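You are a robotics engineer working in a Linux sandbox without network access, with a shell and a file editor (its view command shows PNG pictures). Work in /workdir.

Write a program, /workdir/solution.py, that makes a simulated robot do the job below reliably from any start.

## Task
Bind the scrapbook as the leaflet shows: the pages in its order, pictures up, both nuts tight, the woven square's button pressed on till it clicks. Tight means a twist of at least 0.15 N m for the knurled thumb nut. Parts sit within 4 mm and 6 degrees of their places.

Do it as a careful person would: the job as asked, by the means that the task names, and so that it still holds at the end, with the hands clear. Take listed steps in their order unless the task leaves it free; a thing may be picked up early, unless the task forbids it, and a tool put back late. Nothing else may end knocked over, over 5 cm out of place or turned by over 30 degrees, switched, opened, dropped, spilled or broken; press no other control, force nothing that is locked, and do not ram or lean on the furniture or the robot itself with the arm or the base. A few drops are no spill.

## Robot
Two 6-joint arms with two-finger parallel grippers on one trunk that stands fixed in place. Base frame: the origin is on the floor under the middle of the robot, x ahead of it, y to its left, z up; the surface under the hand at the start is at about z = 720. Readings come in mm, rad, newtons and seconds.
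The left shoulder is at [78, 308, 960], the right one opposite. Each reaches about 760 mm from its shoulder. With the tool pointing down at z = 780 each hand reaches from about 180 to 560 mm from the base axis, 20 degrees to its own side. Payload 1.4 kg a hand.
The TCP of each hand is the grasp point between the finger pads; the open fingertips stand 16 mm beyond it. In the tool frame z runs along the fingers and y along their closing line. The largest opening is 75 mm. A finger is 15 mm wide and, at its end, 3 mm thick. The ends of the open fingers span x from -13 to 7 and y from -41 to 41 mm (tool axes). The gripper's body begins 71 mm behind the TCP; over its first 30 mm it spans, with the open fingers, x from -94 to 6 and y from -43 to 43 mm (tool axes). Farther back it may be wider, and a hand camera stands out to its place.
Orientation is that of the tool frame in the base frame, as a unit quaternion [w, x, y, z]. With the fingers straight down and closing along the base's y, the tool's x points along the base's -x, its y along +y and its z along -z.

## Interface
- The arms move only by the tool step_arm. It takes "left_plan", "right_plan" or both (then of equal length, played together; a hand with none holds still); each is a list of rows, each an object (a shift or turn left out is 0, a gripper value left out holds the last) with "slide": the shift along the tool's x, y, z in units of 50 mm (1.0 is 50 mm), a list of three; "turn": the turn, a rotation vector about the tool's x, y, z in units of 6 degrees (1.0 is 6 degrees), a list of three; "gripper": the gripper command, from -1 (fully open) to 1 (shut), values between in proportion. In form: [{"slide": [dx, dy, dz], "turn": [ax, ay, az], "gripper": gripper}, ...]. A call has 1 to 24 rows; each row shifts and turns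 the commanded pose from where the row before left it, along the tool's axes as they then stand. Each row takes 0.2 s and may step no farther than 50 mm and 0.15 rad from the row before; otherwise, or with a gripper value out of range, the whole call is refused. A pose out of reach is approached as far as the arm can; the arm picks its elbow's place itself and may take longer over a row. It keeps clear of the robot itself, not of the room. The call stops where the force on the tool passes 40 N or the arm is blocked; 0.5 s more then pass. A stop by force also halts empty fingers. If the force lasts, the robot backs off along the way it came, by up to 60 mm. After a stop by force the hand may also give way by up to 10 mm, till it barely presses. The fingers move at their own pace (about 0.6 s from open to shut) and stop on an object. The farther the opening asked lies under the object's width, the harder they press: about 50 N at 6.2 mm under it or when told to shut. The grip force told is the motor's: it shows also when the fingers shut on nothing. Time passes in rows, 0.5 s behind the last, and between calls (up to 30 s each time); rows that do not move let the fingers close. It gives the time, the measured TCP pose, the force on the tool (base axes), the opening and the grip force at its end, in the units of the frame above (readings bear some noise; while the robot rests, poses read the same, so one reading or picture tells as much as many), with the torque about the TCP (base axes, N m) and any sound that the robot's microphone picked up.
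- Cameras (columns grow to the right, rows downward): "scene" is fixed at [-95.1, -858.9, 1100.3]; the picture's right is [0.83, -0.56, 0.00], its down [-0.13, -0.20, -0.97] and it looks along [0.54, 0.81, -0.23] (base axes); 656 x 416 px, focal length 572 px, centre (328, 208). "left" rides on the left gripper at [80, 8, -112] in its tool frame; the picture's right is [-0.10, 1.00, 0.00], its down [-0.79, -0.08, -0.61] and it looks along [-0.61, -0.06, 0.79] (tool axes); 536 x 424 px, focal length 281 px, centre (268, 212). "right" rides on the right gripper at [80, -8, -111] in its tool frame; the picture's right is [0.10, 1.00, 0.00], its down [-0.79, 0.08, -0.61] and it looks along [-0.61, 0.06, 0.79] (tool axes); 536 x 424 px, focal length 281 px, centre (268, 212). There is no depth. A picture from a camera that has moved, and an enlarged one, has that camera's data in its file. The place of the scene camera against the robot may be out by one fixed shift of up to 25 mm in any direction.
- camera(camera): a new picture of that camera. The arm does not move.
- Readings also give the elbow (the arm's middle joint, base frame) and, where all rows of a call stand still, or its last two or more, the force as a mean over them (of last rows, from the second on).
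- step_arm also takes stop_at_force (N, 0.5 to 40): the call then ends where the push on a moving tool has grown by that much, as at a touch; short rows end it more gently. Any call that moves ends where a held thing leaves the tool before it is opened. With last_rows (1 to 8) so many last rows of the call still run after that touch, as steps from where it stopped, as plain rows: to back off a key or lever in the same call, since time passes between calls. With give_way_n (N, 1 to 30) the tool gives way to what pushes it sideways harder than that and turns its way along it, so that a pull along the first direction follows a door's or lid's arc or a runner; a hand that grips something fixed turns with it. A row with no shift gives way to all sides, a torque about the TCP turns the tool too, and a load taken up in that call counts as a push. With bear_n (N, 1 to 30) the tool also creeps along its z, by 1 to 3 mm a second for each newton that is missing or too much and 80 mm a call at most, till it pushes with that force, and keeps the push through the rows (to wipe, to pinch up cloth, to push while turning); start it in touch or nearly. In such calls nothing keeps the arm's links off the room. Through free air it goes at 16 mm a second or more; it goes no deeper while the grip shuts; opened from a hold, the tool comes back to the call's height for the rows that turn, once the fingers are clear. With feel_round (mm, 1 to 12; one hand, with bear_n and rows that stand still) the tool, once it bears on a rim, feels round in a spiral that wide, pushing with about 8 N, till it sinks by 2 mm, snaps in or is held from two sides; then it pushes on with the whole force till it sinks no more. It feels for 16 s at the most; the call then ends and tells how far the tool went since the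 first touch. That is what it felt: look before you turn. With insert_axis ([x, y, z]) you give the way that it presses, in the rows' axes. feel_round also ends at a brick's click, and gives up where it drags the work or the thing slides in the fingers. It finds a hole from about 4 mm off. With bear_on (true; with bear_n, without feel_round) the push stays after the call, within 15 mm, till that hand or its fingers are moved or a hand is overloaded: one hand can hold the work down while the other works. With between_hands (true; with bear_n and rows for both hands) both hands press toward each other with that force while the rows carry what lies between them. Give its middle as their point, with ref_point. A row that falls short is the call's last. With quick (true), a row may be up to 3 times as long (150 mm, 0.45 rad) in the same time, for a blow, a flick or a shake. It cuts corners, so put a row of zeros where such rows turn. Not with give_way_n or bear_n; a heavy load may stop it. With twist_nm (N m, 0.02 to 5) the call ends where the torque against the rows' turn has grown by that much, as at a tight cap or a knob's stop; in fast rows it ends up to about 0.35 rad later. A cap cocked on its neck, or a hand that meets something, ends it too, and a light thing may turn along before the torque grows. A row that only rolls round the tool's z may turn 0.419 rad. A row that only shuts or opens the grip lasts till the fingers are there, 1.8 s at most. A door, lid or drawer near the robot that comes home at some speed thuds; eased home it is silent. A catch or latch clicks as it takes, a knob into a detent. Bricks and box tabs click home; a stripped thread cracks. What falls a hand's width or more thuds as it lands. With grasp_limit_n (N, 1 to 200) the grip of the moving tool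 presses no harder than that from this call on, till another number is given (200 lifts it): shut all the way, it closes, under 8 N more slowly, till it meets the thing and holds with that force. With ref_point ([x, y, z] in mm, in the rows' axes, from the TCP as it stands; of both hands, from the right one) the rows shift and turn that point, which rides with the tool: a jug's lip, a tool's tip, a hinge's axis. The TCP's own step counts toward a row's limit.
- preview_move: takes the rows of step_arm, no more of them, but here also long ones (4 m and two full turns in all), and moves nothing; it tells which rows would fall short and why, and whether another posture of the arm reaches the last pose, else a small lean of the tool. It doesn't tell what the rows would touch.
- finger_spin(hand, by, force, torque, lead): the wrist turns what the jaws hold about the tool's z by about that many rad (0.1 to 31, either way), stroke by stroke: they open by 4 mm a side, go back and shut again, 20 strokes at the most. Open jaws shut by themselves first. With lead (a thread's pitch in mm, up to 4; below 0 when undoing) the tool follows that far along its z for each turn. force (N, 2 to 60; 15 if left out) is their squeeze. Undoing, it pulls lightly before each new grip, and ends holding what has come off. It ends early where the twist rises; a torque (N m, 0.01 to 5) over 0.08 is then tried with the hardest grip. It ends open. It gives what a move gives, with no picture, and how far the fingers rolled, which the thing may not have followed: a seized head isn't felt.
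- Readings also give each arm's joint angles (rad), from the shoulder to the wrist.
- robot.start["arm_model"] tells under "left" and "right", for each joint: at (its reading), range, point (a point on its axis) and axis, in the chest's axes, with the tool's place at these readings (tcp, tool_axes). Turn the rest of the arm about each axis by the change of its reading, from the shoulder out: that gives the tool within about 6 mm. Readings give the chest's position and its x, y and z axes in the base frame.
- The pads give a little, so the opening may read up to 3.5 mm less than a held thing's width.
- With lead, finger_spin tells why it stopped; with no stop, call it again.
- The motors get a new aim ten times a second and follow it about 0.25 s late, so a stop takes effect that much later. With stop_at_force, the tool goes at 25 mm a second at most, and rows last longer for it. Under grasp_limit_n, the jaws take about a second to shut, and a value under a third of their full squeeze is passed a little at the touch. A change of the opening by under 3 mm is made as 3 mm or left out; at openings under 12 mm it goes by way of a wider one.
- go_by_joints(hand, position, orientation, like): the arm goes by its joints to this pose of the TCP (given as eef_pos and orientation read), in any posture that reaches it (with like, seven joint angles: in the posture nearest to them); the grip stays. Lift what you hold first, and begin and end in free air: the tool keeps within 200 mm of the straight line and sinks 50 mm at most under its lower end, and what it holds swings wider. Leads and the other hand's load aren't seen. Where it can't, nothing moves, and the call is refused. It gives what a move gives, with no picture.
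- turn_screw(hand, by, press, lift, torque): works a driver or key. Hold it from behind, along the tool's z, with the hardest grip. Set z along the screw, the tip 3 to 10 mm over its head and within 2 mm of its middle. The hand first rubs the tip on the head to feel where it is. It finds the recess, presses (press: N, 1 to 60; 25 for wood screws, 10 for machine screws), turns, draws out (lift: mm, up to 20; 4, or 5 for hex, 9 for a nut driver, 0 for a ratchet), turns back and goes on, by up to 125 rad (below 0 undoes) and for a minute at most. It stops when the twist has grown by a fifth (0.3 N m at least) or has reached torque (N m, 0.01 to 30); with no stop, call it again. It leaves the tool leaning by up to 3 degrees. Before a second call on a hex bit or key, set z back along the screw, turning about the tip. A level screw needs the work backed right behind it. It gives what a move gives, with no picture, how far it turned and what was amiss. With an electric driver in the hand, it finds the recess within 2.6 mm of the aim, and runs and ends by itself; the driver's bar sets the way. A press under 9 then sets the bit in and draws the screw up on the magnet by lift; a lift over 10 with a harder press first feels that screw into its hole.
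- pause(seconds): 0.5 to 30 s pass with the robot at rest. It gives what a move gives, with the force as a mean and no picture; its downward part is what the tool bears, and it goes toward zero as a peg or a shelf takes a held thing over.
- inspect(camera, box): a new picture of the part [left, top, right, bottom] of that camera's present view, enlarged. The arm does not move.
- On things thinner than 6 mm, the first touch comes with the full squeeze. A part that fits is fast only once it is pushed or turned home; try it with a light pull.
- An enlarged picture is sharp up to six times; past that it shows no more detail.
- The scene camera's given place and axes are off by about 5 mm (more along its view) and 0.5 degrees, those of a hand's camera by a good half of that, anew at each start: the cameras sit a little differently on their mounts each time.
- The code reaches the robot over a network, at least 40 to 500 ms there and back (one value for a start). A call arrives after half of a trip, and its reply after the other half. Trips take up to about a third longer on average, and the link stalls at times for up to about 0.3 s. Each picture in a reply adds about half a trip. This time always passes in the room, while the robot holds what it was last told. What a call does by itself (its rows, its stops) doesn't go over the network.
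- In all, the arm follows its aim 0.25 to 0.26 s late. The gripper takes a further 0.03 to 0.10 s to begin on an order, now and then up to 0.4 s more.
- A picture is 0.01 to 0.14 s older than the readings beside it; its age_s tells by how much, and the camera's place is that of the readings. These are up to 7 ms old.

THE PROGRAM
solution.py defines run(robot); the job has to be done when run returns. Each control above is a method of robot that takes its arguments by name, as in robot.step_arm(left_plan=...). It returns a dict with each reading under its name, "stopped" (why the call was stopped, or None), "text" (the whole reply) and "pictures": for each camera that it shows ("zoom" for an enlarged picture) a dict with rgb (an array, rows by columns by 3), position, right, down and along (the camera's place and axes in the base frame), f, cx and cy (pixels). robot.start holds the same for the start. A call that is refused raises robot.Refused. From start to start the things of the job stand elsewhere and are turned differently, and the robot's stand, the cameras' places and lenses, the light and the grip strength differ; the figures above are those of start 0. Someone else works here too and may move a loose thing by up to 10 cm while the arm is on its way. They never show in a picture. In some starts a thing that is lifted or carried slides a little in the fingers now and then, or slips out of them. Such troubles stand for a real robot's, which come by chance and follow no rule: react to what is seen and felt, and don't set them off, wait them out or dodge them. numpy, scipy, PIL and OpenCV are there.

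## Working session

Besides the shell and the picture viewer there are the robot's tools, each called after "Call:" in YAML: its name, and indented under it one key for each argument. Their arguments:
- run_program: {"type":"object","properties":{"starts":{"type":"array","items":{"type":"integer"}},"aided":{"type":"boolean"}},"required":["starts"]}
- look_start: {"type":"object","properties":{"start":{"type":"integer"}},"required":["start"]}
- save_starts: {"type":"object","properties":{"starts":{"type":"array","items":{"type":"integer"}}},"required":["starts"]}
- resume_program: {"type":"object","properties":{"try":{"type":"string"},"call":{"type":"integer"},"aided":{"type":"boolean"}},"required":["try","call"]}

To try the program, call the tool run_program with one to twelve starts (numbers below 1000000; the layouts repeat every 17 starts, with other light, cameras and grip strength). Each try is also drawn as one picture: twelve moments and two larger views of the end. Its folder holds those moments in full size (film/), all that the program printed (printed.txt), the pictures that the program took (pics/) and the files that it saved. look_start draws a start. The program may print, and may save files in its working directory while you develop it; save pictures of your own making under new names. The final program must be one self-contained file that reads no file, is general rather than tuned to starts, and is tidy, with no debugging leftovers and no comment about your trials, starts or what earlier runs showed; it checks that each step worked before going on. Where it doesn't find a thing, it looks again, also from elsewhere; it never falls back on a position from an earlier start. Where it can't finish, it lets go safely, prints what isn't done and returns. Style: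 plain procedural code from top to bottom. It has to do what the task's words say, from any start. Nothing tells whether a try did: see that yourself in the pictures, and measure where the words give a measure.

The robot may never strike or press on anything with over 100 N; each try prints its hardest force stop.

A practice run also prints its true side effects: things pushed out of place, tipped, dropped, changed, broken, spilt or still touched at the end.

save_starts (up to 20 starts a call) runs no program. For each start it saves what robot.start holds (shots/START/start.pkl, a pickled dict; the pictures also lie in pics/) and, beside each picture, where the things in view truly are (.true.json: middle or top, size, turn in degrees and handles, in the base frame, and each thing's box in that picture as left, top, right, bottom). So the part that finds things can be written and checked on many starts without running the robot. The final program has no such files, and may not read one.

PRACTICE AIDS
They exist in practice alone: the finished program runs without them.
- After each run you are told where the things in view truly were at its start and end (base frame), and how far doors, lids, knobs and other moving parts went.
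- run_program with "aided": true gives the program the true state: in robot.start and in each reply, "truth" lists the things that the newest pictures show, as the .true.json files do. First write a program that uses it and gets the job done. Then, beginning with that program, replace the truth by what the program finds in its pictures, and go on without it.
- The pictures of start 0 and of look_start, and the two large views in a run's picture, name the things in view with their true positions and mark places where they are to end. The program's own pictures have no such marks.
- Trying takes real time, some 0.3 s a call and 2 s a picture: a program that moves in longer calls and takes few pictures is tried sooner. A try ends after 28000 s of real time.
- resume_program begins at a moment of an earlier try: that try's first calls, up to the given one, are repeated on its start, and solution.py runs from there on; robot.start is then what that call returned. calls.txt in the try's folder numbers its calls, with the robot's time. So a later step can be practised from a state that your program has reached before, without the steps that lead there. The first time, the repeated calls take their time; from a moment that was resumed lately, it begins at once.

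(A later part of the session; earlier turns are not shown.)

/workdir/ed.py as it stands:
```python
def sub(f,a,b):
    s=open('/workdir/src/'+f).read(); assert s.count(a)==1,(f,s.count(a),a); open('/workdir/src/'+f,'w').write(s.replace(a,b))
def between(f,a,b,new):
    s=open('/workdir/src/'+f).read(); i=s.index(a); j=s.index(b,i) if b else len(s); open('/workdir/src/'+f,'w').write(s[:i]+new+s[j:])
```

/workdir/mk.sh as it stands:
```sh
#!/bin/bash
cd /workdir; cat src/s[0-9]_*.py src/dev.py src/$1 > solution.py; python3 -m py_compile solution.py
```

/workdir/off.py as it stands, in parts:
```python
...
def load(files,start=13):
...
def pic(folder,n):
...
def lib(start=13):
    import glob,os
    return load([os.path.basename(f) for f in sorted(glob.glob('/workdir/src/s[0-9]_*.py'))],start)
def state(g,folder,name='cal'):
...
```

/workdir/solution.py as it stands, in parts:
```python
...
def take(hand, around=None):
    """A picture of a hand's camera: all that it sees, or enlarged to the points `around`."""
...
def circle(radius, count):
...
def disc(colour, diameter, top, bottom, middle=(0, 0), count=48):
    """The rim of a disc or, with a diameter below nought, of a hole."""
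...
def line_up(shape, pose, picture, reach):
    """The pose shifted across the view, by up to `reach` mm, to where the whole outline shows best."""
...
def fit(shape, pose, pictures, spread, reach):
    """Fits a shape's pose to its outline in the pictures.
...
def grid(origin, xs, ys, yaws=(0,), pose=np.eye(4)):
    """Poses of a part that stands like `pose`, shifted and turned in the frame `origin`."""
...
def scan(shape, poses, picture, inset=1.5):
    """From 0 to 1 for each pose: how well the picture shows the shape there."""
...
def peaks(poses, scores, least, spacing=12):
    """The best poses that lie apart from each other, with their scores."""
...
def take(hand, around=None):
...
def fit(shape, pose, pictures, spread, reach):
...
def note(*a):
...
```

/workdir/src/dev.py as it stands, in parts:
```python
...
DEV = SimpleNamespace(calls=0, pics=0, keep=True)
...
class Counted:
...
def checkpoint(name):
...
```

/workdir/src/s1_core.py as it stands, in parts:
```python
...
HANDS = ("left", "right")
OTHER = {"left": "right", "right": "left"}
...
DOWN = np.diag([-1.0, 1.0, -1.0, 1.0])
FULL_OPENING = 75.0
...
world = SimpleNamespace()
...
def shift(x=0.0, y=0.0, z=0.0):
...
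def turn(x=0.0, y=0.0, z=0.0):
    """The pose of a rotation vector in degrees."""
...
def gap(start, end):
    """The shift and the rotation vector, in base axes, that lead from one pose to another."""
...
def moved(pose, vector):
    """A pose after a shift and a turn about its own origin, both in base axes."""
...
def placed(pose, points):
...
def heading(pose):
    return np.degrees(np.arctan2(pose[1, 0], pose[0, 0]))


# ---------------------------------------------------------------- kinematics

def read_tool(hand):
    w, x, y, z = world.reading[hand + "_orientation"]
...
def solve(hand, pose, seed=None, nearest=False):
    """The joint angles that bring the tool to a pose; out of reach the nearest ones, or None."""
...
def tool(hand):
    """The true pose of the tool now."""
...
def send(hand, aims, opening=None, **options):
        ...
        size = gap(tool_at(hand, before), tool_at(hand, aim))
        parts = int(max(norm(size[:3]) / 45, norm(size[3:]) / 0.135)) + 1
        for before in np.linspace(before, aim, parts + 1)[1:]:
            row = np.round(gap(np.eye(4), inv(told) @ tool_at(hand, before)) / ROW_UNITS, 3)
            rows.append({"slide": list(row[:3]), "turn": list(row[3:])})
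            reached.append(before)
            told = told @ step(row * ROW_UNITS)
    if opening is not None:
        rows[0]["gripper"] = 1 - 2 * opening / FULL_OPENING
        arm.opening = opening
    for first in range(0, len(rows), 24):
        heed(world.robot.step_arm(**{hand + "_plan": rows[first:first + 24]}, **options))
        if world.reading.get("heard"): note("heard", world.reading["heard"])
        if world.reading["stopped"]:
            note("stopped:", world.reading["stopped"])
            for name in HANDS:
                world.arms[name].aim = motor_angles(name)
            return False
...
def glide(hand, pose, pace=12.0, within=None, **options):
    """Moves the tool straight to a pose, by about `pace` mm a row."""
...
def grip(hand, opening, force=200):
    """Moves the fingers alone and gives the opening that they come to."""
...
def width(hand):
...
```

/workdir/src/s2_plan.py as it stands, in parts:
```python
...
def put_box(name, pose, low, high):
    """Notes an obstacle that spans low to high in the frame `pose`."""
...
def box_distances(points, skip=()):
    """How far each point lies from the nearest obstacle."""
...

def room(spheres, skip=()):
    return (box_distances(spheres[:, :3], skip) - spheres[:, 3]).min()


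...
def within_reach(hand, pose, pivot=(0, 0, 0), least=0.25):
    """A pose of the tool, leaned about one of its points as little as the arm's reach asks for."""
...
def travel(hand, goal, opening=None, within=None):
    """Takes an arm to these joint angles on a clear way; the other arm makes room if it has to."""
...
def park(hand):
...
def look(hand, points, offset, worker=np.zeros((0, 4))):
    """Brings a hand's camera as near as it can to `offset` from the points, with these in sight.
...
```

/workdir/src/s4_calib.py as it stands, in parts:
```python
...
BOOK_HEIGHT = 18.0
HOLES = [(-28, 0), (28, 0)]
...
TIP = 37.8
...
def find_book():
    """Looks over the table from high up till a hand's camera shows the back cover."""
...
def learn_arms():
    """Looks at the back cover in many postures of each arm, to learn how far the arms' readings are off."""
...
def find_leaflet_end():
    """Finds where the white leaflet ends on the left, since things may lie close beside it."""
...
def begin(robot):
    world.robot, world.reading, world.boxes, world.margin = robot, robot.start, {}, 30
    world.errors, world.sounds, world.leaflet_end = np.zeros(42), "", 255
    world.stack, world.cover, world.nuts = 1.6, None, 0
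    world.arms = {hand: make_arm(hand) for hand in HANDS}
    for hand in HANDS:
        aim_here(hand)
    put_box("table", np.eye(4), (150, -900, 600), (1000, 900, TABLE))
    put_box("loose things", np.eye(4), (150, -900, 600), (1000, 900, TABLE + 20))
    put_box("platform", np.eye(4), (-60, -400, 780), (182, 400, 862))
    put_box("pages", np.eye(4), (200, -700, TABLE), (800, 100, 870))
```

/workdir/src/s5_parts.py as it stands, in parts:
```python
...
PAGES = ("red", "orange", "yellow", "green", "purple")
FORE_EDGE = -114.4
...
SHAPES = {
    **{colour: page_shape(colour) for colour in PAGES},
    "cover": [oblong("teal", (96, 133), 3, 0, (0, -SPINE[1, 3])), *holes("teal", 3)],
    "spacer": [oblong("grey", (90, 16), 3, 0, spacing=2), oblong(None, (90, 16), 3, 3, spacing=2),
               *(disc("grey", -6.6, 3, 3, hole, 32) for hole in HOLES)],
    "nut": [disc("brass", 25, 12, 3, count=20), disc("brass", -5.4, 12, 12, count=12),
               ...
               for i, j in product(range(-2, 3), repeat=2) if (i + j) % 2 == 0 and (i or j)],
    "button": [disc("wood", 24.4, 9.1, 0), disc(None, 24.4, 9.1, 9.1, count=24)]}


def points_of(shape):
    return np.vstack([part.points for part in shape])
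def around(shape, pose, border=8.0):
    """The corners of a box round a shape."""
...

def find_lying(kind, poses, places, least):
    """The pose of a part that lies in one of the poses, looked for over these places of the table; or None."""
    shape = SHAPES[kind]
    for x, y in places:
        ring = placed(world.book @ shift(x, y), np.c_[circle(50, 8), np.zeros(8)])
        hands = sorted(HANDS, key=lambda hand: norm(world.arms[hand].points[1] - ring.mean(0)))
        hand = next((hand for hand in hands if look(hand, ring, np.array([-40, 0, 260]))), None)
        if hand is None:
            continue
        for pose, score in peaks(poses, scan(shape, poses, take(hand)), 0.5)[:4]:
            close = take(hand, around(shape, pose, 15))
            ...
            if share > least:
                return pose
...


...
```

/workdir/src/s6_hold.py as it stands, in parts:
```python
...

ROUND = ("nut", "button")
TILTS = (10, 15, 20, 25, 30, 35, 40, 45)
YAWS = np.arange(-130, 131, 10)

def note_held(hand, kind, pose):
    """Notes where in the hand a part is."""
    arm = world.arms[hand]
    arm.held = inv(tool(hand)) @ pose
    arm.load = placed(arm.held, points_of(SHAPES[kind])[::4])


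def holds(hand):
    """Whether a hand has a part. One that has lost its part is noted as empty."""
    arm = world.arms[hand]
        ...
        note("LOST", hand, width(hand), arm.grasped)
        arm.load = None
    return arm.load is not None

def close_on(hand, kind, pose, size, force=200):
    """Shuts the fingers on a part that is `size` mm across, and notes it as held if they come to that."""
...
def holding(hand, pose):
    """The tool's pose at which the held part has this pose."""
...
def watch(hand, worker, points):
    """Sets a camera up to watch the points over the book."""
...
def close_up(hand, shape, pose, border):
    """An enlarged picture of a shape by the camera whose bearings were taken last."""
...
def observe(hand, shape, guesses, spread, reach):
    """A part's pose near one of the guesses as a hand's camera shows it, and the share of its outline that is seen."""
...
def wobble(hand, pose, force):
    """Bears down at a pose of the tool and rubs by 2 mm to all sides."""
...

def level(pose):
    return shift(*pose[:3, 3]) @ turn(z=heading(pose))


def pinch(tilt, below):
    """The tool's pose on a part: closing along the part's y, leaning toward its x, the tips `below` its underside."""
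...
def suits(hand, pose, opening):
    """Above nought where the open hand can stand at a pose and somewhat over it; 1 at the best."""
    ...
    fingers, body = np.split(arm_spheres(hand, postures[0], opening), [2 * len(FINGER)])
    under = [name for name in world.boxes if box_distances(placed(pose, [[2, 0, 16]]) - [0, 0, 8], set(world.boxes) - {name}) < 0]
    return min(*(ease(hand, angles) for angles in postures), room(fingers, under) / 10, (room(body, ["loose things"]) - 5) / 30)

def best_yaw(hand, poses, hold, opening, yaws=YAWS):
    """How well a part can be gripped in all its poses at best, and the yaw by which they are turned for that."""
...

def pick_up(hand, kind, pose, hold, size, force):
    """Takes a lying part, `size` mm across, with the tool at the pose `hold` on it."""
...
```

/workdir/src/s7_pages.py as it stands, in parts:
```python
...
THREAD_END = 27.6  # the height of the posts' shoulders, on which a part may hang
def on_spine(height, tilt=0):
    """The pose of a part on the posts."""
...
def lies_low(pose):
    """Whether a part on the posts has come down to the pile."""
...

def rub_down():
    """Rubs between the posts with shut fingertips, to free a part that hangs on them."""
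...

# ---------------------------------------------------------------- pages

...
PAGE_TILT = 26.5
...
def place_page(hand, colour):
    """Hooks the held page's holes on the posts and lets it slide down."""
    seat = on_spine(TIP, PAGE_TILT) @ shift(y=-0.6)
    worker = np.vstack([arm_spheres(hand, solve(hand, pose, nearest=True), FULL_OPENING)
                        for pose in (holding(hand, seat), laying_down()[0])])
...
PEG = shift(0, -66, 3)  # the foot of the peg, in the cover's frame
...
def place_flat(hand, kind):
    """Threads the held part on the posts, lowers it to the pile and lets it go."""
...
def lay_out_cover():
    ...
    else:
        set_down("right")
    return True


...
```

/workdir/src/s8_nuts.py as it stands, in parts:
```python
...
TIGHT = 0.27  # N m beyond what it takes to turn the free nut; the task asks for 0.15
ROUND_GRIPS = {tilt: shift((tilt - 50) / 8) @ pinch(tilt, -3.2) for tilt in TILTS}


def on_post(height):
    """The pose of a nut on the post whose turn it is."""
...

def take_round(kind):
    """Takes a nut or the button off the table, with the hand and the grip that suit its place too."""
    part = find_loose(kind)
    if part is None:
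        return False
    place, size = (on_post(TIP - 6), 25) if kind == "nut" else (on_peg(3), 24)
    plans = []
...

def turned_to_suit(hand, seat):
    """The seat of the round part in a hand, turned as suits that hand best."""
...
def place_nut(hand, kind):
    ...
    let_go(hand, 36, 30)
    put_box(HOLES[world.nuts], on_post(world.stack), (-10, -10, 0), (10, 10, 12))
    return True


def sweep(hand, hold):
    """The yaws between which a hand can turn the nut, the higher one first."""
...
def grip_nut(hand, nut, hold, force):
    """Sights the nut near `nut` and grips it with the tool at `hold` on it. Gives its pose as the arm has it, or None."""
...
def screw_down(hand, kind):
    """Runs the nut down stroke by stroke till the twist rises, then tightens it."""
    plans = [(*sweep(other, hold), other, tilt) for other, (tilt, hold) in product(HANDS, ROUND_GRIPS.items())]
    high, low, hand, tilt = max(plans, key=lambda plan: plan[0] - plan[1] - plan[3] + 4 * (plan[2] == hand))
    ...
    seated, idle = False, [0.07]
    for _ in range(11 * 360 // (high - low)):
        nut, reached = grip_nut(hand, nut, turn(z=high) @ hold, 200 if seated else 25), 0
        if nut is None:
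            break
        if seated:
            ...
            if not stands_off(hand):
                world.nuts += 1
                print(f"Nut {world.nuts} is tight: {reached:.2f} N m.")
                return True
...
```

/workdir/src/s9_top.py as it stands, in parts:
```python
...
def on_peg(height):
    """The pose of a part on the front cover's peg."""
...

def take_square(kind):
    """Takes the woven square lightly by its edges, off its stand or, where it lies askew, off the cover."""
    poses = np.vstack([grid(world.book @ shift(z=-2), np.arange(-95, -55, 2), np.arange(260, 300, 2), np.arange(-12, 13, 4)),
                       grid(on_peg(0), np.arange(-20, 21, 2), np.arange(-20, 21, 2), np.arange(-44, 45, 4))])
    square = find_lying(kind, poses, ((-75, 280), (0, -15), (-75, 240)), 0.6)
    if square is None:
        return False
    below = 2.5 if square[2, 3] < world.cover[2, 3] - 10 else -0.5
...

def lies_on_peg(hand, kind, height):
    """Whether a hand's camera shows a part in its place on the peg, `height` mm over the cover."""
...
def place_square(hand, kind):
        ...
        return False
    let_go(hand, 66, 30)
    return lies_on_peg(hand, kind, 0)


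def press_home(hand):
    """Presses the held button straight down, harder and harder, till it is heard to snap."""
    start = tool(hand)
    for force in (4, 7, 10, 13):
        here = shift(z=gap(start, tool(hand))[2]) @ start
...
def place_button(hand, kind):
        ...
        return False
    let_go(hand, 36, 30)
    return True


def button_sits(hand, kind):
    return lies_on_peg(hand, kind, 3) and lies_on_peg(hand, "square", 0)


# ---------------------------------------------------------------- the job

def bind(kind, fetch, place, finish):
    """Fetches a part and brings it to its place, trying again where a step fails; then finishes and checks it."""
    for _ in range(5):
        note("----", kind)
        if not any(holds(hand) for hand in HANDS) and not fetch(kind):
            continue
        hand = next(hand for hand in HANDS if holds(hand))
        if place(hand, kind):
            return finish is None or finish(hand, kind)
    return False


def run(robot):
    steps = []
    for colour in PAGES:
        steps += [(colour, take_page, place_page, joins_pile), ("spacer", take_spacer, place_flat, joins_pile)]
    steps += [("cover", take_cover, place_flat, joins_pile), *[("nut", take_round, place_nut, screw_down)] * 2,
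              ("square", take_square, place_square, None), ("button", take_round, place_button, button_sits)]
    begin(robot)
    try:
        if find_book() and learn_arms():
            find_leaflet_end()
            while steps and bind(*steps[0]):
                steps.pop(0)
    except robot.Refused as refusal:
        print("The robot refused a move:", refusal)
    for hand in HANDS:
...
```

```bash
cd /workdir; cat > /tmp/e2.py <<'EOF'
from ed import *
import os
# ---- core
sub('s1_core.py','''        rows[0]["gripper"] = 1 - 2 * opening / FULL_OPENING
        arm.opening = opening''','''        arm.opening = min(opening, FULL_OPENING)
        rows[0]["gripper"] = 1 - 2 * arm.opening / FULL_OPENING''')
sub('s4_calib.py','world.stack, world.cover, world.nuts = 1.6, None, 0','world.stack, world.cover, world.nuts, world.astray = 1.6, None, 0, None')
# ---- finding
sub('s5_parts.py','''    "button": [disc("wood", 24.4, 9.1, 0), disc(None, 24.4, 9.1, 9.1, count=24)]}
''','''    "button": [disc("wood", 24.4, 9.1, 0), disc(None, 24.4, 9.1, 9.1, count=24)]}
ROUND = ("nut", "button")
TABLE_SPOTS = ((-105, -30), (105, -50), (-105, 130), (110, 130), (-100, 290), (150, 290), (260, 300), (0, -125), (-180, -130))
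''')
between('s5_parts.py','def find_lying(',None,'''def look_down(x, y):
    """Brings a camera over a spot of the table, given in the book's frame. Gives its hand, or None."""
    ring = placed(world.book @ shift(x, y), np.c_[circle(50, 8), np.zeros(8)])
    hands = sorted(HANDS, key=lambda hand: norm(world.arms[hand].points[1] - ring.mean(0)))
    return next((hand for hand in hands if look(hand, ring, np.array([-40, 0, 260]))), None)


def find_lying(kind, poses, spots, least):
    """The pose of a part that lies level in one of the poses, looked for over these spots; or None."""
    shape = SHAPES[kind]
    for spot in spots:
        hand = look_down(*spot)
        if hand is None:
            continue
        for pose, score in peaks(poses, scan(shape, poses, take(hand)), 0.5)[:4]:
            close = take(hand, around(shape, pose, 15))
            pose, share = fit(shape, line_up(shape, pose, close, 5), [close], (5, 5, 1.5, 0.5, 0.5, 5), 2)
            note(kind, "score %.2f share %.2f" % (score, share), gap(world.book, pose) * [1, 1, 1, 57, 57, 57])
            if share > least:
                return level(pose)
    return None


def find_loose(kind):
    """The pose of a nut or of the button on the bare table, or None."""
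    poses = grid(world.book @ shift(z=-BOOK_HEIGHT), np.arange(-270, 350, 2), np.arange(-270, 370, 2))
    return find_lying(kind, poses[clearance(poses[:, :3, 3] + [0, 0, 10]) > 6], TABLE_SPOTS, 0.72)

''')
sub('s1_core.py','''    return np.degrees(np.arctan2(pose[1, 0], pose[0, 0]))
''','''    return np.degrees(np.arctan2(pose[1, 0], pose[0, 0]))


def level(pose):
    return shift(*pose[:3, 3]) @ turn(z=heading(pose))
''')
sub('s2_plan.py','''def room(spheres''','''def clearance(points):
    """How far each point lies from what stands on the table."""
    return box_distances(points, ("table", "loose things"))


def room(spheres''')
# ---- holding
sub('s6_hold.py','ROUND = ("nut", "button")\n','')
sub('s6_hold.py','''def level(pose):
    return shift(*pose[:3, 3]) @ turn(z=heading(pose))


''','')
sub('s6_hold.py','''    """Whether a hand has a part. One that has lost its part is noted as empty."""''','''    """Whether a hand has a part. Where it has lost one, that is noted as astray."""''')
sub('s6_hold.py','''        arm.load = None
    return arm.load is not None''','''        arm.load, world.astray = None, tool(hand)[:3, 3]
    return arm.load is not None''')
sub('s6_hold.py','''    note_held(hand, kind, pose)
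    return True


def let_go''','''    note_held(hand, kind, pose)
    world.astray = None
    return True


def let_go''')
sub('s6_hold.py','''    under = [name for name in world.boxes if box_distances(placed(pose, [[2, 0, 16]]) - [0, 0, 8], set(world.boxes) - {name}) < 0]
''','''    below = placed(pose, [2, 0, 16]) - np.outer([0, 4, 8], [0, 0, 1])
    under = [name for name in world.boxes if box_distances(below, set(world.boxes) - {name}).min() < 0]
''')
between('s6_hold.py','def pick_up(',None,'''def reach_for(hand, kind, pose, hold, opening):
    """Brings the tool to the pose `hold` on a lying part, as that shows from close by. Gives the part's pose, or None."""
    shape = SHAPES[kind]
    if not travel(hand, solve(hand, shift(z=40) @ pose @ hold), opening, within=1.5):
        return None
    take(hand)
    close = take(hand, around(shape, pose, 12))
    seen, share = fit(shape, line_up(shape, pose, close, 8), [close], (4, 4, 2, 0.5, 0.5, 2), 1.5)
    note("  near %.2f" % share, gap(pose, seen) * [1, 1, 1, 57, 57, 57])
    if share > (0.45 if kind in ROUND else 0.6):
        pose = moved(pose, gap(pose, seen) * [1, 1, 1, 0, 0, 1])
    else:
        sight = np.linspace(placed(pose, [0, 0, 5]), close.pose[:3, 3], 50)
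        if box_distances(sight, set(world.boxes) - {"jig", "book"}).min() > 4:  # else the book hides it from here
            return None
    glide(hand, shift(z=14) @ pose @ hold, 7, within=2)
    glide(hand, pose @ hold, 3, within=1.5)
    return pose


def pick_up(hand, kind, pose, hold, size, force):
    """Takes a lying part, `size` mm across, with the tool at the pose `hold` on it."""
    pose = reach_for(hand, kind, pose, hold, size + 14)
    if pose is None:
        return False
    if not close_on(hand, kind, pose, size, force):
        let_go(hand, size + 14)
        return False
    glide(hand, shift(z=50) @ pose @ hold, 7)
    return holds(hand)


def from_above(hand):
    """Whether a hand holds its part by the edges, and not by the faces."""
    return abs(world.arms[hand].held[1, 2]) < 0.5

''')
# ---- pile
between('s7_pages.py','def rub_down(','# ---------------------------------------------------------------- pages','''def rub_down(height):
    """Rubs between the posts with shut fingertips, to free a part that hangs on them at this height."""
    spot = on_spine(max(world.stack + 1, height - 2))
    rise = shift(z=gap(spot, on_spine(TIP + 16))[2])
    plans = [(*best_yaw(hand, [shift(z=5) @ spot], pinch(tilt, 0), 0), hand, tilt) for hand, tilt in product(HANDS, TILTS)]
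    worth, yaw, hand, tilt = max(plans, key=lambda plan: plan[0] - plan[3] / 100)
    touch = spot @ turn(z=yaw) @ pinch(tilt, 0)
    if worth > 0 and travel(hand, solve(hand, rise @ touch), 0, within=1.5):
        glide(hand, touch, 2)
        wobble(hand, touch, 3)
        let_go(hand, 0, rise[2, 3])


def seen_on_posts(eye, kind):
    """The pose of a part that a camera shows threaded on the posts, on the pile or hanging above it; or None."""
    shape, rest = SHAPES[kind], on_spine(world.stack)
    hung = on_spine(THREAD_END, 0 if kind == "spacer" else np.degrees((THREAD_END - world.stack) / FORE_EDGE))
    pose, share = observe(eye, shape, [rest, hung], (1, 1, 3, 2, 2, 1), 5)
    note("laid %.2f" % share, gap(rest, pose) * [1, 1, 1, 57, 57, 57])
    if share > 0.58 and norm(gap(rest, pose)[:2]) < 3.5 and scan(shape, pose[None], close_up(eye, shape, pose, 8))[0] > 0.4:
        return pose
    return None


def joins_pile(hand, kind):
    """Checks that the part just let go lies on the pile, rubs it down if it hangs, and counts it in."""
    rest, eye, watching, unseen = on_spine(world.stack), OTHER[hand], world.astray is None, 0
    for count in range(9):
        pose = seen_on_posts(eye, kind) if watching else None
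        if pose is None:
            unseen += 1
            eye = OTHER[eye] if count else eye
            if unseen == 4:
                world.astray = rest[:3, 3]
                break
        elif lies_low(pose):
            if kind == "cover":
                world.cover = shift(*gap(rest, pose)[:2]) @ rest @ turn(z=heading(inv(rest) @ pose))
            world.stack += 1.85 if kind in PAGES else 3
            put_box("book", world.book, (-48, -80, 0), (48, 67, world.stack))
            return True
        elif count:
            rub_down(gap(world.book, pose)[2])
        park(OTHER[eye])
        watching = watch(eye, np.zeros((0, 4)), placed(rest, points_of(SHAPES[kind])[::5]))
    return False


''')
sub('s7_pages.py','''    seat = on_spine(TIP, PAGE_TILT) @ shift(y=-0.6)
''','''    if from_above(hand):
        return place_flat(hand, colour)
    seat = on_spine(TIP, PAGE_TILT) @ shift(y=-0.6)
''')
sub('s7_pages.py','''    else:
        set_down("right")
    return True''','''    else:
        set_down("right")
    return world.astray is None''')
# ---- nuts
between('s8_nuts.py','def take_round(','def turned_to_suit','''def take_round(kind):
    part = find_loose(kind)
    return part is not None and take_lying(kind, part)


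''')
sub('s8_nuts.py','''ROUND_GRIPS = {tilt: shift((tilt - 50) / 8) @ pinch(tilt, -3.2) for tilt in TILTS}
''','''ROUND_GRIPS = {tilt: shift((tilt - 50) / 8) @ pinch(tilt, -3.2) for tilt in TILTS}
''')
sub('s8_nuts.py','''    for _ in range(11 * 360 // (high - low)):
        nut, reached = grip_nut(hand, nut, turn(z=high) @ hold, 200 if seated else 25), 0
        if nut is None:
            break''','''    for stroke in range(11 * 360 // (high - low)):
        nut, reached = grip_nut(hand, nut, turn(z=high) @ hold, 200 if seated else 25), 0
        if nut is None:
            world.astray = None if stroke else on_post(0)[:3, 3]
            break''')
sub('s8_nuts.py','''    let_go(hand, 36, 30)
    put_box(HOLES[world.nuts], on_post(world.stack), (-10, -10, 0), (10, 10, 12))
    return True''','''    let_go(hand, 36, 30)
    return True''')
sub('s8_nuts.py','''                world.nuts += 1
''','''                put_box(HOLES[world.nuts], on_post(world.stack), (-10, -10, 0), (10, 10, 12))
                world.nuts += 1
''')
# ---- top
between('s9_top.py','def take_square(','def lies_on_peg','''def take_square(kind):
    poses = grid(world.book @ shift(z=-2), np.arange(-95, -55, 2), np.arange(260, 300, 2), np.arange(-12, 13, 4))
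    square = find_lying(kind, poses, ((-75, 280), (-75, 240)), 0.6)
    return square is not None and take_lying(kind, square)


''')
sub('s9_top.py','''    let_go(hand, 66, 30)
    return lies_on_peg(hand, kind, 0)
''','''    let_go(hand, 66, 30)
    return True


def square_sits(hand, kind):
    world.astray = None if lies_on_peg(hand, kind, 0) else on_peg(0)[:3, 3]
    return world.astray is None
''')
sub('s9_top.py','''    return lies_on_peg(hand, kind, 3) and''','''    return "snap" in world.sounds and lies_on_peg(hand, kind, 3) and''')
s=open('src/s9_top.py').read(); i=s.index('# ---------------------------------------------------------------- the job')
open('src/s9_top.py','w').write(s[:i])
open('src/s9a_stray.py','w').write('''# ---------------------------------------------------------------- parts that lie somewhere

def pinches(spot, below, yaws):
    return [(tilt, spot @ turn(z=yaw) @ pinch(tilt, below)) for tilt, yaw in product(TILTS, yaws)]


# the ways to grip a part from above, its size between the fingers, and their force
GRIPS = {**dict.fromkeys(PAGES, (pinches(shift(0, -40, 2), 2.5, (-90, 90)), 66, 200)),
         "spacer": (pinches(np.eye(4), 2.5, (0, 180)), 16, 20),
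         "cover": (pinches(PEG, -1.5, (-90, 0, 90, 180)), 8, 200),
         "square": (pinches(np.eye(4), 2.5, (-90, 0, 90)), 54, 6),
         "nut": (ROUND_GRIPS.items(), 25, 200), "button": (ROUND_GRIPS.items(), 24, 200)}
SYMMETRY = {"spacer": 180, "square": 90, "nut": 1, "button": 1}  # the turn after which a part looks the same
UNDERSIDES = {"nut": [disc(None, 14, 15, 12)], "button": [disc(None, -11.5, 9.1, 9.1)]}  # hub and socket, face up


def middle_of(kind):
    """The middle of a part's upper face, in its own frame."""
    rim = SHAPES[kind][0].points if kind != "square" else points_of(SHAPES[kind])
    return (rim.min(0) + rim.max(0)) / 2


def best_match(kind, pose, picture):
    """Shifts and tips a pose at random, by ever less, toward where the picture shows the part best."""
    dice, pivot, poses = np.random.default_rng(0), shift(*middle_of(kind)), pose[None]
    for size in np.geomspace(1, 0.12, 9):
        steps = size * dice.normal(size=(1500, 6)) * [5, 5, 9, 0.13, 0.13, 0.1 * (kind not in ROUND)]
        moves = np.tile(np.eye(4), (len(steps), 1, 1))
        moves[:, :3, 3], moves[:, :3, :3] = steps[:, :3], Rotation.from_rotvec(steps[:, 3:]).as_matrix()
        poses = np.vstack([poses, poses[dice.integers(len(poses), size=len(moves))] @ pivot @ moves @ inv(pivot)])
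        scores = scan(SHAPES[kind], poses, picture, 1 + 3 * size) - 0.5 * (1 - poses[:, 2, 2])
        poses = poses[np.argsort(-scores)[:20]]
    return poses[0], scores.max()


def is_stray(kind, pose):
    """Whether a part may lie so: resting on something, and neither built in nor still waiting on the spacers' stand."""
    x, y, z = gap(world.book, pose)[:3]
    if kind == "spacer" and 15 < x < 66 and y > 100 and abs(z + 4) < 5 and abs(heading(inv(world.book) @ pose)) < 8:
        return False
    heights = box_distances(placed(pose, [middle_of(kind) - [0, 0, 3], *points_of(SHAPES[kind])]), ["loose things"])
    return heights[0] > -3.5 and heights.min() < 16


def find_stray(kind):
    """The pose of a part that lies anywhere face up, perhaps aslant, or None. The search starts where it was lost."""
    shape, half = SHAPES[kind], SYMMETRY.get(kind, 360) / 2
    lost = np.zeros(2) if world.astray is None else placed(inv(world.book), world.astray)[:2]
    for spot in [lost, *sorted((*TABLE_SPOTS, (0, 0), (0, -225), (40, 200)), key=lambda spot: norm(spot - lost))]:
        hand = look_down(*spot)
        if hand is None:
            continue
        picture, span = take(hand), np.arange(-120, 121, 6)
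        poses = np.vstack([grid(world.book @ shift(*spot, z), span, span, np.arange(-half, half, 7), shift(*-middle_of(kind)[:2]))
                           for z in (-BOOK_HEIGHT, world.stack + 8)])
        scores = scan(shape, poses, picture, 4)
        matches = [best_match(kind, pose, picture) for pose, _ in peaks(poses, scores, max(0.15, np.sort(scores)[-1500]), 25)[:8]]
        for pose, score in sorted(matches, key=lambda match: -match[1])[:4]:
            if score < 0.35:
                break
            close = take(hand, around(shape, pose, 15))
            pose, share = fit(shape, best_match(kind, pose, close)[0], [close], (5, 5, 5, 3, 3, 5 * (kind not in ROUND) + 0.01), 2)
            note("stray", kind, "score %.2f share %.2f" % (score, share), gap(world.book, pose) * [1, 1, 1, 57, 57, 57], is_stray(kind, pose))
            if share > 0.62 and is_stray(kind, pose):
                return level(pose) if pose[2, 2] > 0.995 else pose
    return None


def free_spots():
    return [world.book @ shift(x, y, -BOOK_HEIGHT) for y, x in product((-40, 40, 120, -115, 200), (-112, 100, -80, 0))]


def set_down(hand):
    """Lays what a hand holds on a free spot of the table, turned as nearly as may be the way that it is bound."""
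    arm = world.arms[hand]
    middle = placed(inv(arm.held), arm.load.mean(0))
    lie = shift(-middle[0], -middle[1], 1) @ (np.eye(4) if from_above(hand) else shift(z=5) @ turn(x=-PAGE_TILT))
    for yaw, spot in product(sorted(range(-180, 180, 20), key=abs), free_spots()):
        goal = holding(hand, spot @ turn(z=yaw) @ lie)
        if suits(hand, goal, width(hand) + 14) > 0.2 and clearance(placed(goal, arm.load)).min() > 5:
            if travel(hand, solve(hand, shift(z=40) @ goal)):
                glide(hand, goal, 5)
                break
    world.astray = placed(tool(hand), arm.load.mean(0))
    let_go(hand, width(hand) + 14, 4)
    glide(hand, within_reach(hand, tool(hand) @ shift(z=-60)), 7)


def drag(kind, part):
    """Draws a part that no hand can grip to a more open spot, with shut fingertips on its top."""
    top = placed(part, middle_of(kind))

    def promise(way):
        free = clearance(top + np.outer([0.3, 0.6, 1], way))
        strain = min(abs(norm((top + way - arm.points[0])[:2]) - 400) for arm in world.arms.values())
        return min(free[-1], 50) - strain / 3 if free.min() > 13 else -np.inf

    way, plans = max(np.c_[circle(75, 12), np.zeros(12)], key=promise), []
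    for hand, yaw, tilt, roll in product(HANDS, range(-90, 91, 30), (0, 20, 40, 55, 65), (0, -90, 90)):
        touch = shift(*top) @ turn(z=yaw) @ turn(y=-tilt) @ turn(z=roll) @ DOWN @ shift(-2, 0, -15)
        plans.append((min(suits(hand, pose, 0) for pose in (touch, shift(*way) @ touch)) - tilt / 2000, hand, touch))
    worth, hand, touch = max(plans, key=lambda plan: plan[0])
    note("drag", worth, hand, way, promise(way), touch[:3, 2])
    if worth > 0 and np.isfinite(promise(way)) and reach_for(hand, kind, part, inv(part) @ touch, 0) is not None:
        touch = shift(z=-2) @ tool(hand)
        glide(hand, touch, 1, force=(0, 0, -4))
        glide(hand, shift(*way) @ touch, 4, force=(0, 0, -4))
        let_go(hand, 0)
        world.astray = top + way


def is_upturned(hand, kind):
    """Whether the nut or the button in a hand shows its underside."""
    world.correction = np.eye(4)
    pose, _ = observe(hand, SHAPES[kind], [tool(hand) @ world.arms[hand].held], (2, 2, 2, 1, 1, 1), 5)
    _, share = observe(hand, UNDERSIDES[kind], [pose], (0.3, 0.3, 0.3, 0.01, 0.01, 0.01), 1)
    note("  upturned %.2f" % share)
    return share > 0.45


def turn_over(hand):
    """Turns the held nut or button over in two swings, and stands it on its rim in between."""
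    def swung(spot, height, tilt):
        return spot @ shift(z=height) @ turn(y=-tilt) @ DOWN @ shift(-3, 0, -11.5)

    spots = [spot @ turn(z=yaw) for spot, yaw in product(free_spots(), YAWS[::2]) if clearance(spot[None, :3, 3]) > 35]
    worths = [min(suits(hand, pose, 36) for pose in (holding(hand, spot), swung(spot, 8, 46), swung(spot, 11, -37)))
              for spot in spots]
    spot = spots[np.argmax(worths)]
    note("turn over", max(worths), gap(world.book, spot) * [1, 1, 1, 57, 57, 57])
    if max(worths) < 0 or not travel(hand, solve(hand, holding(hand, shift(z=40) @ spot))):
        return set_down(hand)
    glide(hand, holding(hand, spot), 5, within=1.5)
    for gripped, released, offset in ((8, 14, 0), (12.5, 11, 3.5)):
        grip(hand, 34)
        glide(hand, swung(spot @ shift(offset), gripped + 3, 46), 14)
        glide(hand, swung(spot @ shift(offset), gripped, 46), 2, within=1.5)
        grip(hand, 0)
        note("  flip grip", width(hand))
        for height, tilt, pace in ((22, 46, 5), (22, -37, 20), (released, -37, 3)):
            glide(hand, swung(spot, height, tilt), pace, within=2)
    let_go(hand, 40)
    world.astray = spot[:3, 3]


def take_lying(kind, part):
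    """Takes a part from where it lies, with the hand and the grip that suit its place too.

    Where there are none, or it lies the wrong way up, it is only laid better for the next try.
    """
    (grips, size, force), yaws, plans = GRIPS[kind], YAWS if kind in ROUND else [0], []
    place = on_spine(TIP - 6) if world.cover is None else on_post(TIP - 6) if kind == "nut" else on_peg(6)
    for hand, (tilt, hold) in product(HANDS, grips):
        here, yaw = best_yaw(hand, [part], hold, size + 14, yaws)
        if here > 0:
            there = best_yaw(hand, [place], hold, size + 10, yaws)[0]
            plans.append((min(here + 0.2, there) - tilt / 100 + (there > 0), hand, yaw, hold, there))
    if not plans:
        drag(kind, part)
        return False
    _, hand, yaw, hold, there = max(plans, key=lambda plan: plan[0])
    note(kind, "plan %.2f" % _, hand, yaw, "there %.2f" % there, "tilt %.0f" % np.degrees(np.arccos(-hold[2, 2])), "grip %.0f" % heading(hold @ DOWN))
    if pick_up(hand, kind, part @ turn(z=yaw), hold, size, force):
        if kind in ROUND and is_upturned(hand, kind):
            turn_over(hand)
        elif there <= 0:
            set_down(hand)
    return holds(hand)


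''')
open('src/s9b_job.py','w').write('''# ---------------------------------------------------------------- the job

def bind(kind, fetch, place, finish):
    """Fetches a part, brings it to its place and makes sure of it there, trying again where a step fails."""
    world.astray, failures = None, 0
    for attempt in range(9):
        note("----", kind)
        if not any(holds(hand) for hand in HANDS):
            stray = find_stray(kind) if world.astray is not None or attempt in (2, 5) else None
            world.astray = world.astray if stray is not None else None
            if not (fetch(kind) if stray is None else take_lying(kind, stray)):
                continue
        hand = next(hand for hand in HANDS if holds(hand))
        if not place(hand, kind):
            failures += 1
            if holds(hand):
                if failures % 3 == 0:
                    set_down(hand)
                continue
            let_go(hand, 36)
        if finish(hand, kind):
            return True
        if world.astray is None:
            break
    return False


'''+s[s.index('def run(robot)'):].replace('place_square, None','place_square, square_sits'))
EOF
PYTHONPATH=. python3 /tmp/e2.py; cd src; for p in "s1_core 10_core" ; do :; done; cd ..; sed -i 's#src/s\[0-9\]_\*.py#$(ls src/s[0-9]*_*.py | LC_ALL=C sort)#' mk.sh; sed -i "s#s\[0-9\]_\*.py#s[0-9]*_*.py#" off.py; cat mk.sh; ./mk.sh t_full.py; python3 chk.py; grep -n "^# ------" solution.py
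```

```text
#!/bin/bash
cd /workdir; cat $(ls src/s[0-9]*_*.py | LC_ALL=C sort) src/dev.py src/$1 > solution.py; python3 -m py_compile solution.py
undefined set()
unused ['resume']
29:# ---------------------------------------------------------------- geometry
80:# ---------------------------------------------------------------- kinematics
182:# ---------------------------------------------------------------- moving
300:# ---------------------------------------------------------------- keeping clear
510:# ---------------------------------------------------------------- pictures
601:# ---------------------------------------------------------------- shapes and their fit to pictures
768:# ---------------------------------------------------------------- the book and the arms' errors
917:# ---------------------------------------------------------------- the parts and where to look for them
1008:# ---------------------------------------------------------------- holding a part under the other hand's eye
1246:# ---------------------------------------------------------------- the pile on the posts
1309:# ---------------------------------------------------------------- pages
1377:# ---------------------------------------------------------------- spacers and front cover
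1478:# ---------------------------------------------------------------- nuts
1615:# ---------------------------------------------------------------- woven square and button
1686:# ---------------------------------------------------------------- parts that lie somewhere
1856:# ---------------------------------------------------------------- the job
```

```bash
cd /workdir; cat > /tmp/e3.py <<'EOF'
from ed import *
sub('s8_nuts.py','''                put_box(HOLES[world.nuts], on_post(world.stack), (-10, -10, 0), (10, 10, 12))
''','')
sub('s8_nuts.py','''    plans = [(*sweep(other, hold), other, tilt)''','''    put_box(HOLES[world.nuts], on_post(world.stack), (-10, -10, 0), (10, 10, 12))
    plans = [(*sweep(other, hold), other, tilt)''')
sub('s7_pages.py','''    else:
        set_down("right")
    return world.astray''','''    elif holds("right"):
        set_down("right")
    return world.astray''')
sub('s9a_stray.py','''    rim = SHAPES[kind][0].points if kind != "square" else points_of(SHAPES[kind])
''','''    rim = points_of(SHAPES[kind])
''')
sub('s9a_stray.py','(-90, 0, 90)), 54','(0, -90, 90)), 54')
sub('s9a_stray.py','(-90, 0, 90, 180))','(0, -90, 90, 180))')
sub('s9a_stray.py','''        return False
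    heights =''','''        return False
    if kind == "nut" and min(norm(gap(on_spine(0) @ shift(*post), pose)[:2]) for post in HOLES) < 6:
        return False
    heights =''')
sub('s9a_stray.py','heights[0] > -3.5','heights[0] > -4.5')
EOF
PYTHONPATH=. python3 /tmp/e3.py; cat > an32.py <<'EOF'
from off import *
import glob,re
g=lib(0); globals().update(g); w=g['world']
for want in ('nut','button'):
  out=[]
  for f in sorted(glob.glob('runs/03[24]_*')):
    try: state(g,f,'00cal')
    except FileNotFoundError: continue
    first=False
    for l in open(f+'/notes.txt'):
        t=l.split()
        if '----' in l: kind=t[3]; first=True
        if (' seen ' in l and first or ' near ' in l) and kind==want:
            first=first and 'near' in l
            n=int(t[1][1:]); p=pic(f,n); shape,pose,poses,spread,reach,res=pickle.load(open('%s/f%03d.pkl'%(f,n),'rb')); p.pose=poses[0]
            g['close_up']=lambda *a:p
            q,sh=g['observe']('left',SHAPES[kind],[res[0]],(2,2,2,1,1,1),5)
            _,u=g['observe']('left',UNDERSIDES[kind],[q],(0.3,0.3,0.3,.01,.01,.01),1)
            out.append((round(u,2),f[-3:],n,t[2]))
  print(want,len(out),sorted(out)[::-1][:10])
EOF
timeout 570 python3 an32.py
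```

```text
nut 90 [(np.float64(0.67), '121', 215, 'seen'), (np.float64(0.57), '112', 186, 'seen'), (np.float64(0.54), '116', 235, 'seen'), (np.float64(0.51), '107', 375, 'seen'), (np.float64(0.51), '107', 271, 'seen'), (np.float64(0.49), '129', 176, 'seen'), (np.float64(0.48), '129', 220, 'seen'), (np.float64(0.48), '112', 234, 'seen'), (np.float64(0.47), '107', 253, 'seen'), (np.float64(0.46), '107', 318, 'seen')]
button 34 [(np.float64(0.67), '123', 276, 'seen'), (np.float64(0.63), '117', 278, 'seen'), (np.float64(0.52), '105', 249, 'seen'), (np.float64(0.43), '116', 410, 'seen'), (np.float64(0.43), '108', 283, 'near'), (np.float64(0.4), '126', 270, 'seen'), (np.float64(0.4), '119', 264, 'seen'), (np.float64(0.37), '129', 267, 'near'), (np.float64(0.35), '129', 281, 'near'), (np.float64(0.33), '119', 256, 'near')]
```

```bash
cd /workdir; cat > src/t_flip.py <<'EOF'
def run(robot):
    global is_upturned
    DEV.keep = False; begin(Counted(robot))
    find_book(); learn_arms(); DEV.keep = True; find_leaflet_end(); checkpoint('00cal')
    print(os.getcwd())
    world.cover = on_spine(25); real = is_upturned
    def truth(kind):
        take('left'); take('right')
        note('TRUTH', [(t['name'], t['centre'], t['tilt']) for t in DEV.truth or [] if kind in t['name']])
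    for kind in ('button', 'nut'):
        for flip in (1, 1, 0):
            is_upturned = lambda hand, kind: (real(hand, kind), flip)[1]
            note('----', kind, flip)
            part = find_loose(kind) if world.astray is None else find_stray(kind)
            if part is None: break
            take_lying(kind, part)
        for hand in HANDS:
            if holds(hand): set_down(hand)
        part = find_stray(kind)
        if part is not None:
            drag(kind, part); find_stray(kind)
        world.astray = None
    for hand in HANDS: park(hand)
    print('t %.0f' % world.reading['time'])
EOF
./mk.sh t_flip.py
```

```text
(no output)
```

Call:
run_program:
  starts: [0,13]
  aided: true

```text
start 0: the program ran to its end; ended at 1052 s after 560 calls; force stops 1, the hardest at 50 N; side effects: none; picture: runs/035_start0/film.png
truly, at the start (base frame, mm): red scrapbook page middle [466.0, -358.0, 797.0], turned 180.0 degrees; spine spacer middle [435.0, 170.0, 735.0], turned -91.0 degrees; orange scrapbook page middle [298.0, -358.0, 797.0], turned 180.0 degrees; spine spacer middle [435.0, 126.0, 735.0], turned -90.0 degrees; yellow scrapbook page middle [382.0, -358.0, 797.0], turned 180.0 degrees; spine spacer middle [435.0, 82.0, 735.0], turned -89.0 degrees; green scrapbook page middle [424.0, -358.0, 797.0], turned -180.0 degrees; spine spacer middle [435.0, 38.0, 735.0], turned -91.0 degrees; purple scrapbook page middle [340.0, -358.0, 797.0], turned -180.0 degrees; spine spacer middle [435.0, -6.0, 735.0], turned -90.0 degrees; scrapbook front cover middle [505.0, -358.0, 792.0], turned 180.0 degrees; woven square middle [320.0, 147.0, 737.0], turned -86.0 degrees; wooden button middle [560.0, 172.0, 725.0], turned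 -17.0 degrees; knurled thumb nut middle [311.0, -205.0, 726.0], turned 41.0 degrees; yellow bead middle [280.0, -563.0, 727.0], turned 0.0 degrees; yellow bead middle [280.0, -613.0, 727.0], turned 0.0 degrees
truly, at the end (base frame, mm): red scrapbook page middle [466.0, -358.0, 797.0], turned 180.0 degrees; spine spacer middle [435.0, 170.0, 735.0], turned -91.0 degrees; orange scrapbook page middle [298.0, -358.0, 797.0], turned 180.0 degrees; spine spacer middle [435.0, 126.0, 735.0], turned -90.0 degrees; yellow scrapbook page middle [382.0, -358.0, 797.0], turned 180.0 degrees; spine spacer middle [435.0, 82.0, 735.0], turned -89.0 degrees; green scrapbook page middle [424.0, -358.0, 797.0], turned -180.0 degrees; spine spacer middle [435.0, 38.0, 735.0], turned -91.0 degrees; purple scrapbook page middle [340.0, -358.0, 797.0], turned -180.0 degrees; spine spacer middle [435.0, -6.0, 735.0], turned -90.0 degrees; scrapbook front cover middle [505.0, -358.0, 792.0], turned 180.0 degrees; woven square middle [320.0, 147.0, 737.0], turned -86.0 degrees; wooden button middle [491.0, -18.0, 725.0], turned 23.0 degrees; knurled thumb nut middle [283.0, -95.0, 726.0], turned -90.0 degrees; knurled thumb nut middle [283.0, -96.0, 738.0], turned -88.0 degrees; short stem middle [440.0, -498.0, 771.0], turned -90.0 degrees
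/workdir/runs/035_start0
t 1052

start 13: the program ran to its end; ended at 720 s after 418 calls; force stops 0; side effects: none; picture: runs/035_start13/film.png
truly, at the start (base frame, mm): red scrapbook page middle [516.0, -208.0, 797.0], turned 180.0 degrees; spine spacer middle [485.0, 320.0, 735.0], turned -91.0 degrees; orange scrapbook page middle [348.0, -208.0, 797.0], turned 180.0 degrees; spine spacer middle [485.0, 276.0, 735.0], turned -90.0 degrees; yellow scrapbook page middle [432.0, -208.0, 797.0], turned 180.0 degrees; spine spacer middle [485.0, 232.0, 735.0], turned -89.0 degrees; green scrapbook page middle [474.0, -208.0, 797.0], turned -180.0 degrees; spine spacer middle [485.0, 188.0, 735.0], turned -91.0 degrees; purple scrapbook page middle [390.0, -208.0, 797.0], turned -180.0 degrees; spine spacer middle [485.0, 144.0, 735.0], turned -90.0 degrees; scrapbook front cover middle [555.0, -208.0, 792.0], turned 180.0 degrees; woven square middle [374.0, 302.0, 737.0], turned -91.0 degrees; wooden button middle [351.0, 89.0, 725.0], turned 10.0 degrees; knurled thumb nut middle [528.0, -54.0, 726.0], turned 145.0 degrees; knurled thumb nut middle [319.0, 22.0, 726.0], turned -27.0 degrees; long stem middle [490.0, -498.0, 791.0], turned -90.0 degrees
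truly, at the end (base frame, mm): red scrapbook page middle [516.0, -208.0, 797.0], turned 180.0 degrees; spine spacer middle [485.0, 320.0, 735.0], turned -91.0 degrees; orange scrapbook page middle [348.0, -208.0, 797.0], turned 180.0 degrees; spine spacer middle [485.0, 276.0, 735.0], turned -90.0 degrees; yellow scrapbook page middle [432.0, -208.0, 797.0], turned 180.0 degrees; spine spacer middle [485.0, 232.0, 735.0], turned -89.0 degrees; green scrapbook page middle [474.0, -208.0, 797.0], turned -180.0 degrees; spine spacer middle [485.0, 188.0, 735.0], turned -91.0 degrees; purple scrapbook page middle [390.0, -208.0, 797.0], turned -180.0 degrees; spine spacer middle [485.0, 144.0, 735.0], turned -90.0 degrees; scrapbook front cover middle [555.0, -208.0, 792.0], turned 180.0 degrees; woven square middle [374.0, 302.0, 737.0], turned -91.0 degrees; wooden button middle [364.0, -22.0, 725.0], turned 25.0 degrees; knurled thumb nut middle [526.0, -71.0, 726.0], turned 139.0 degrees; knurled thumb nut middle [333.0, -23.0, 726.0], turned 87.0 degrees; yellow bead middle [330.0, -413.0, 727.0], turned 0.0 degrees
/workdir/runs/035_start13
t 720
```

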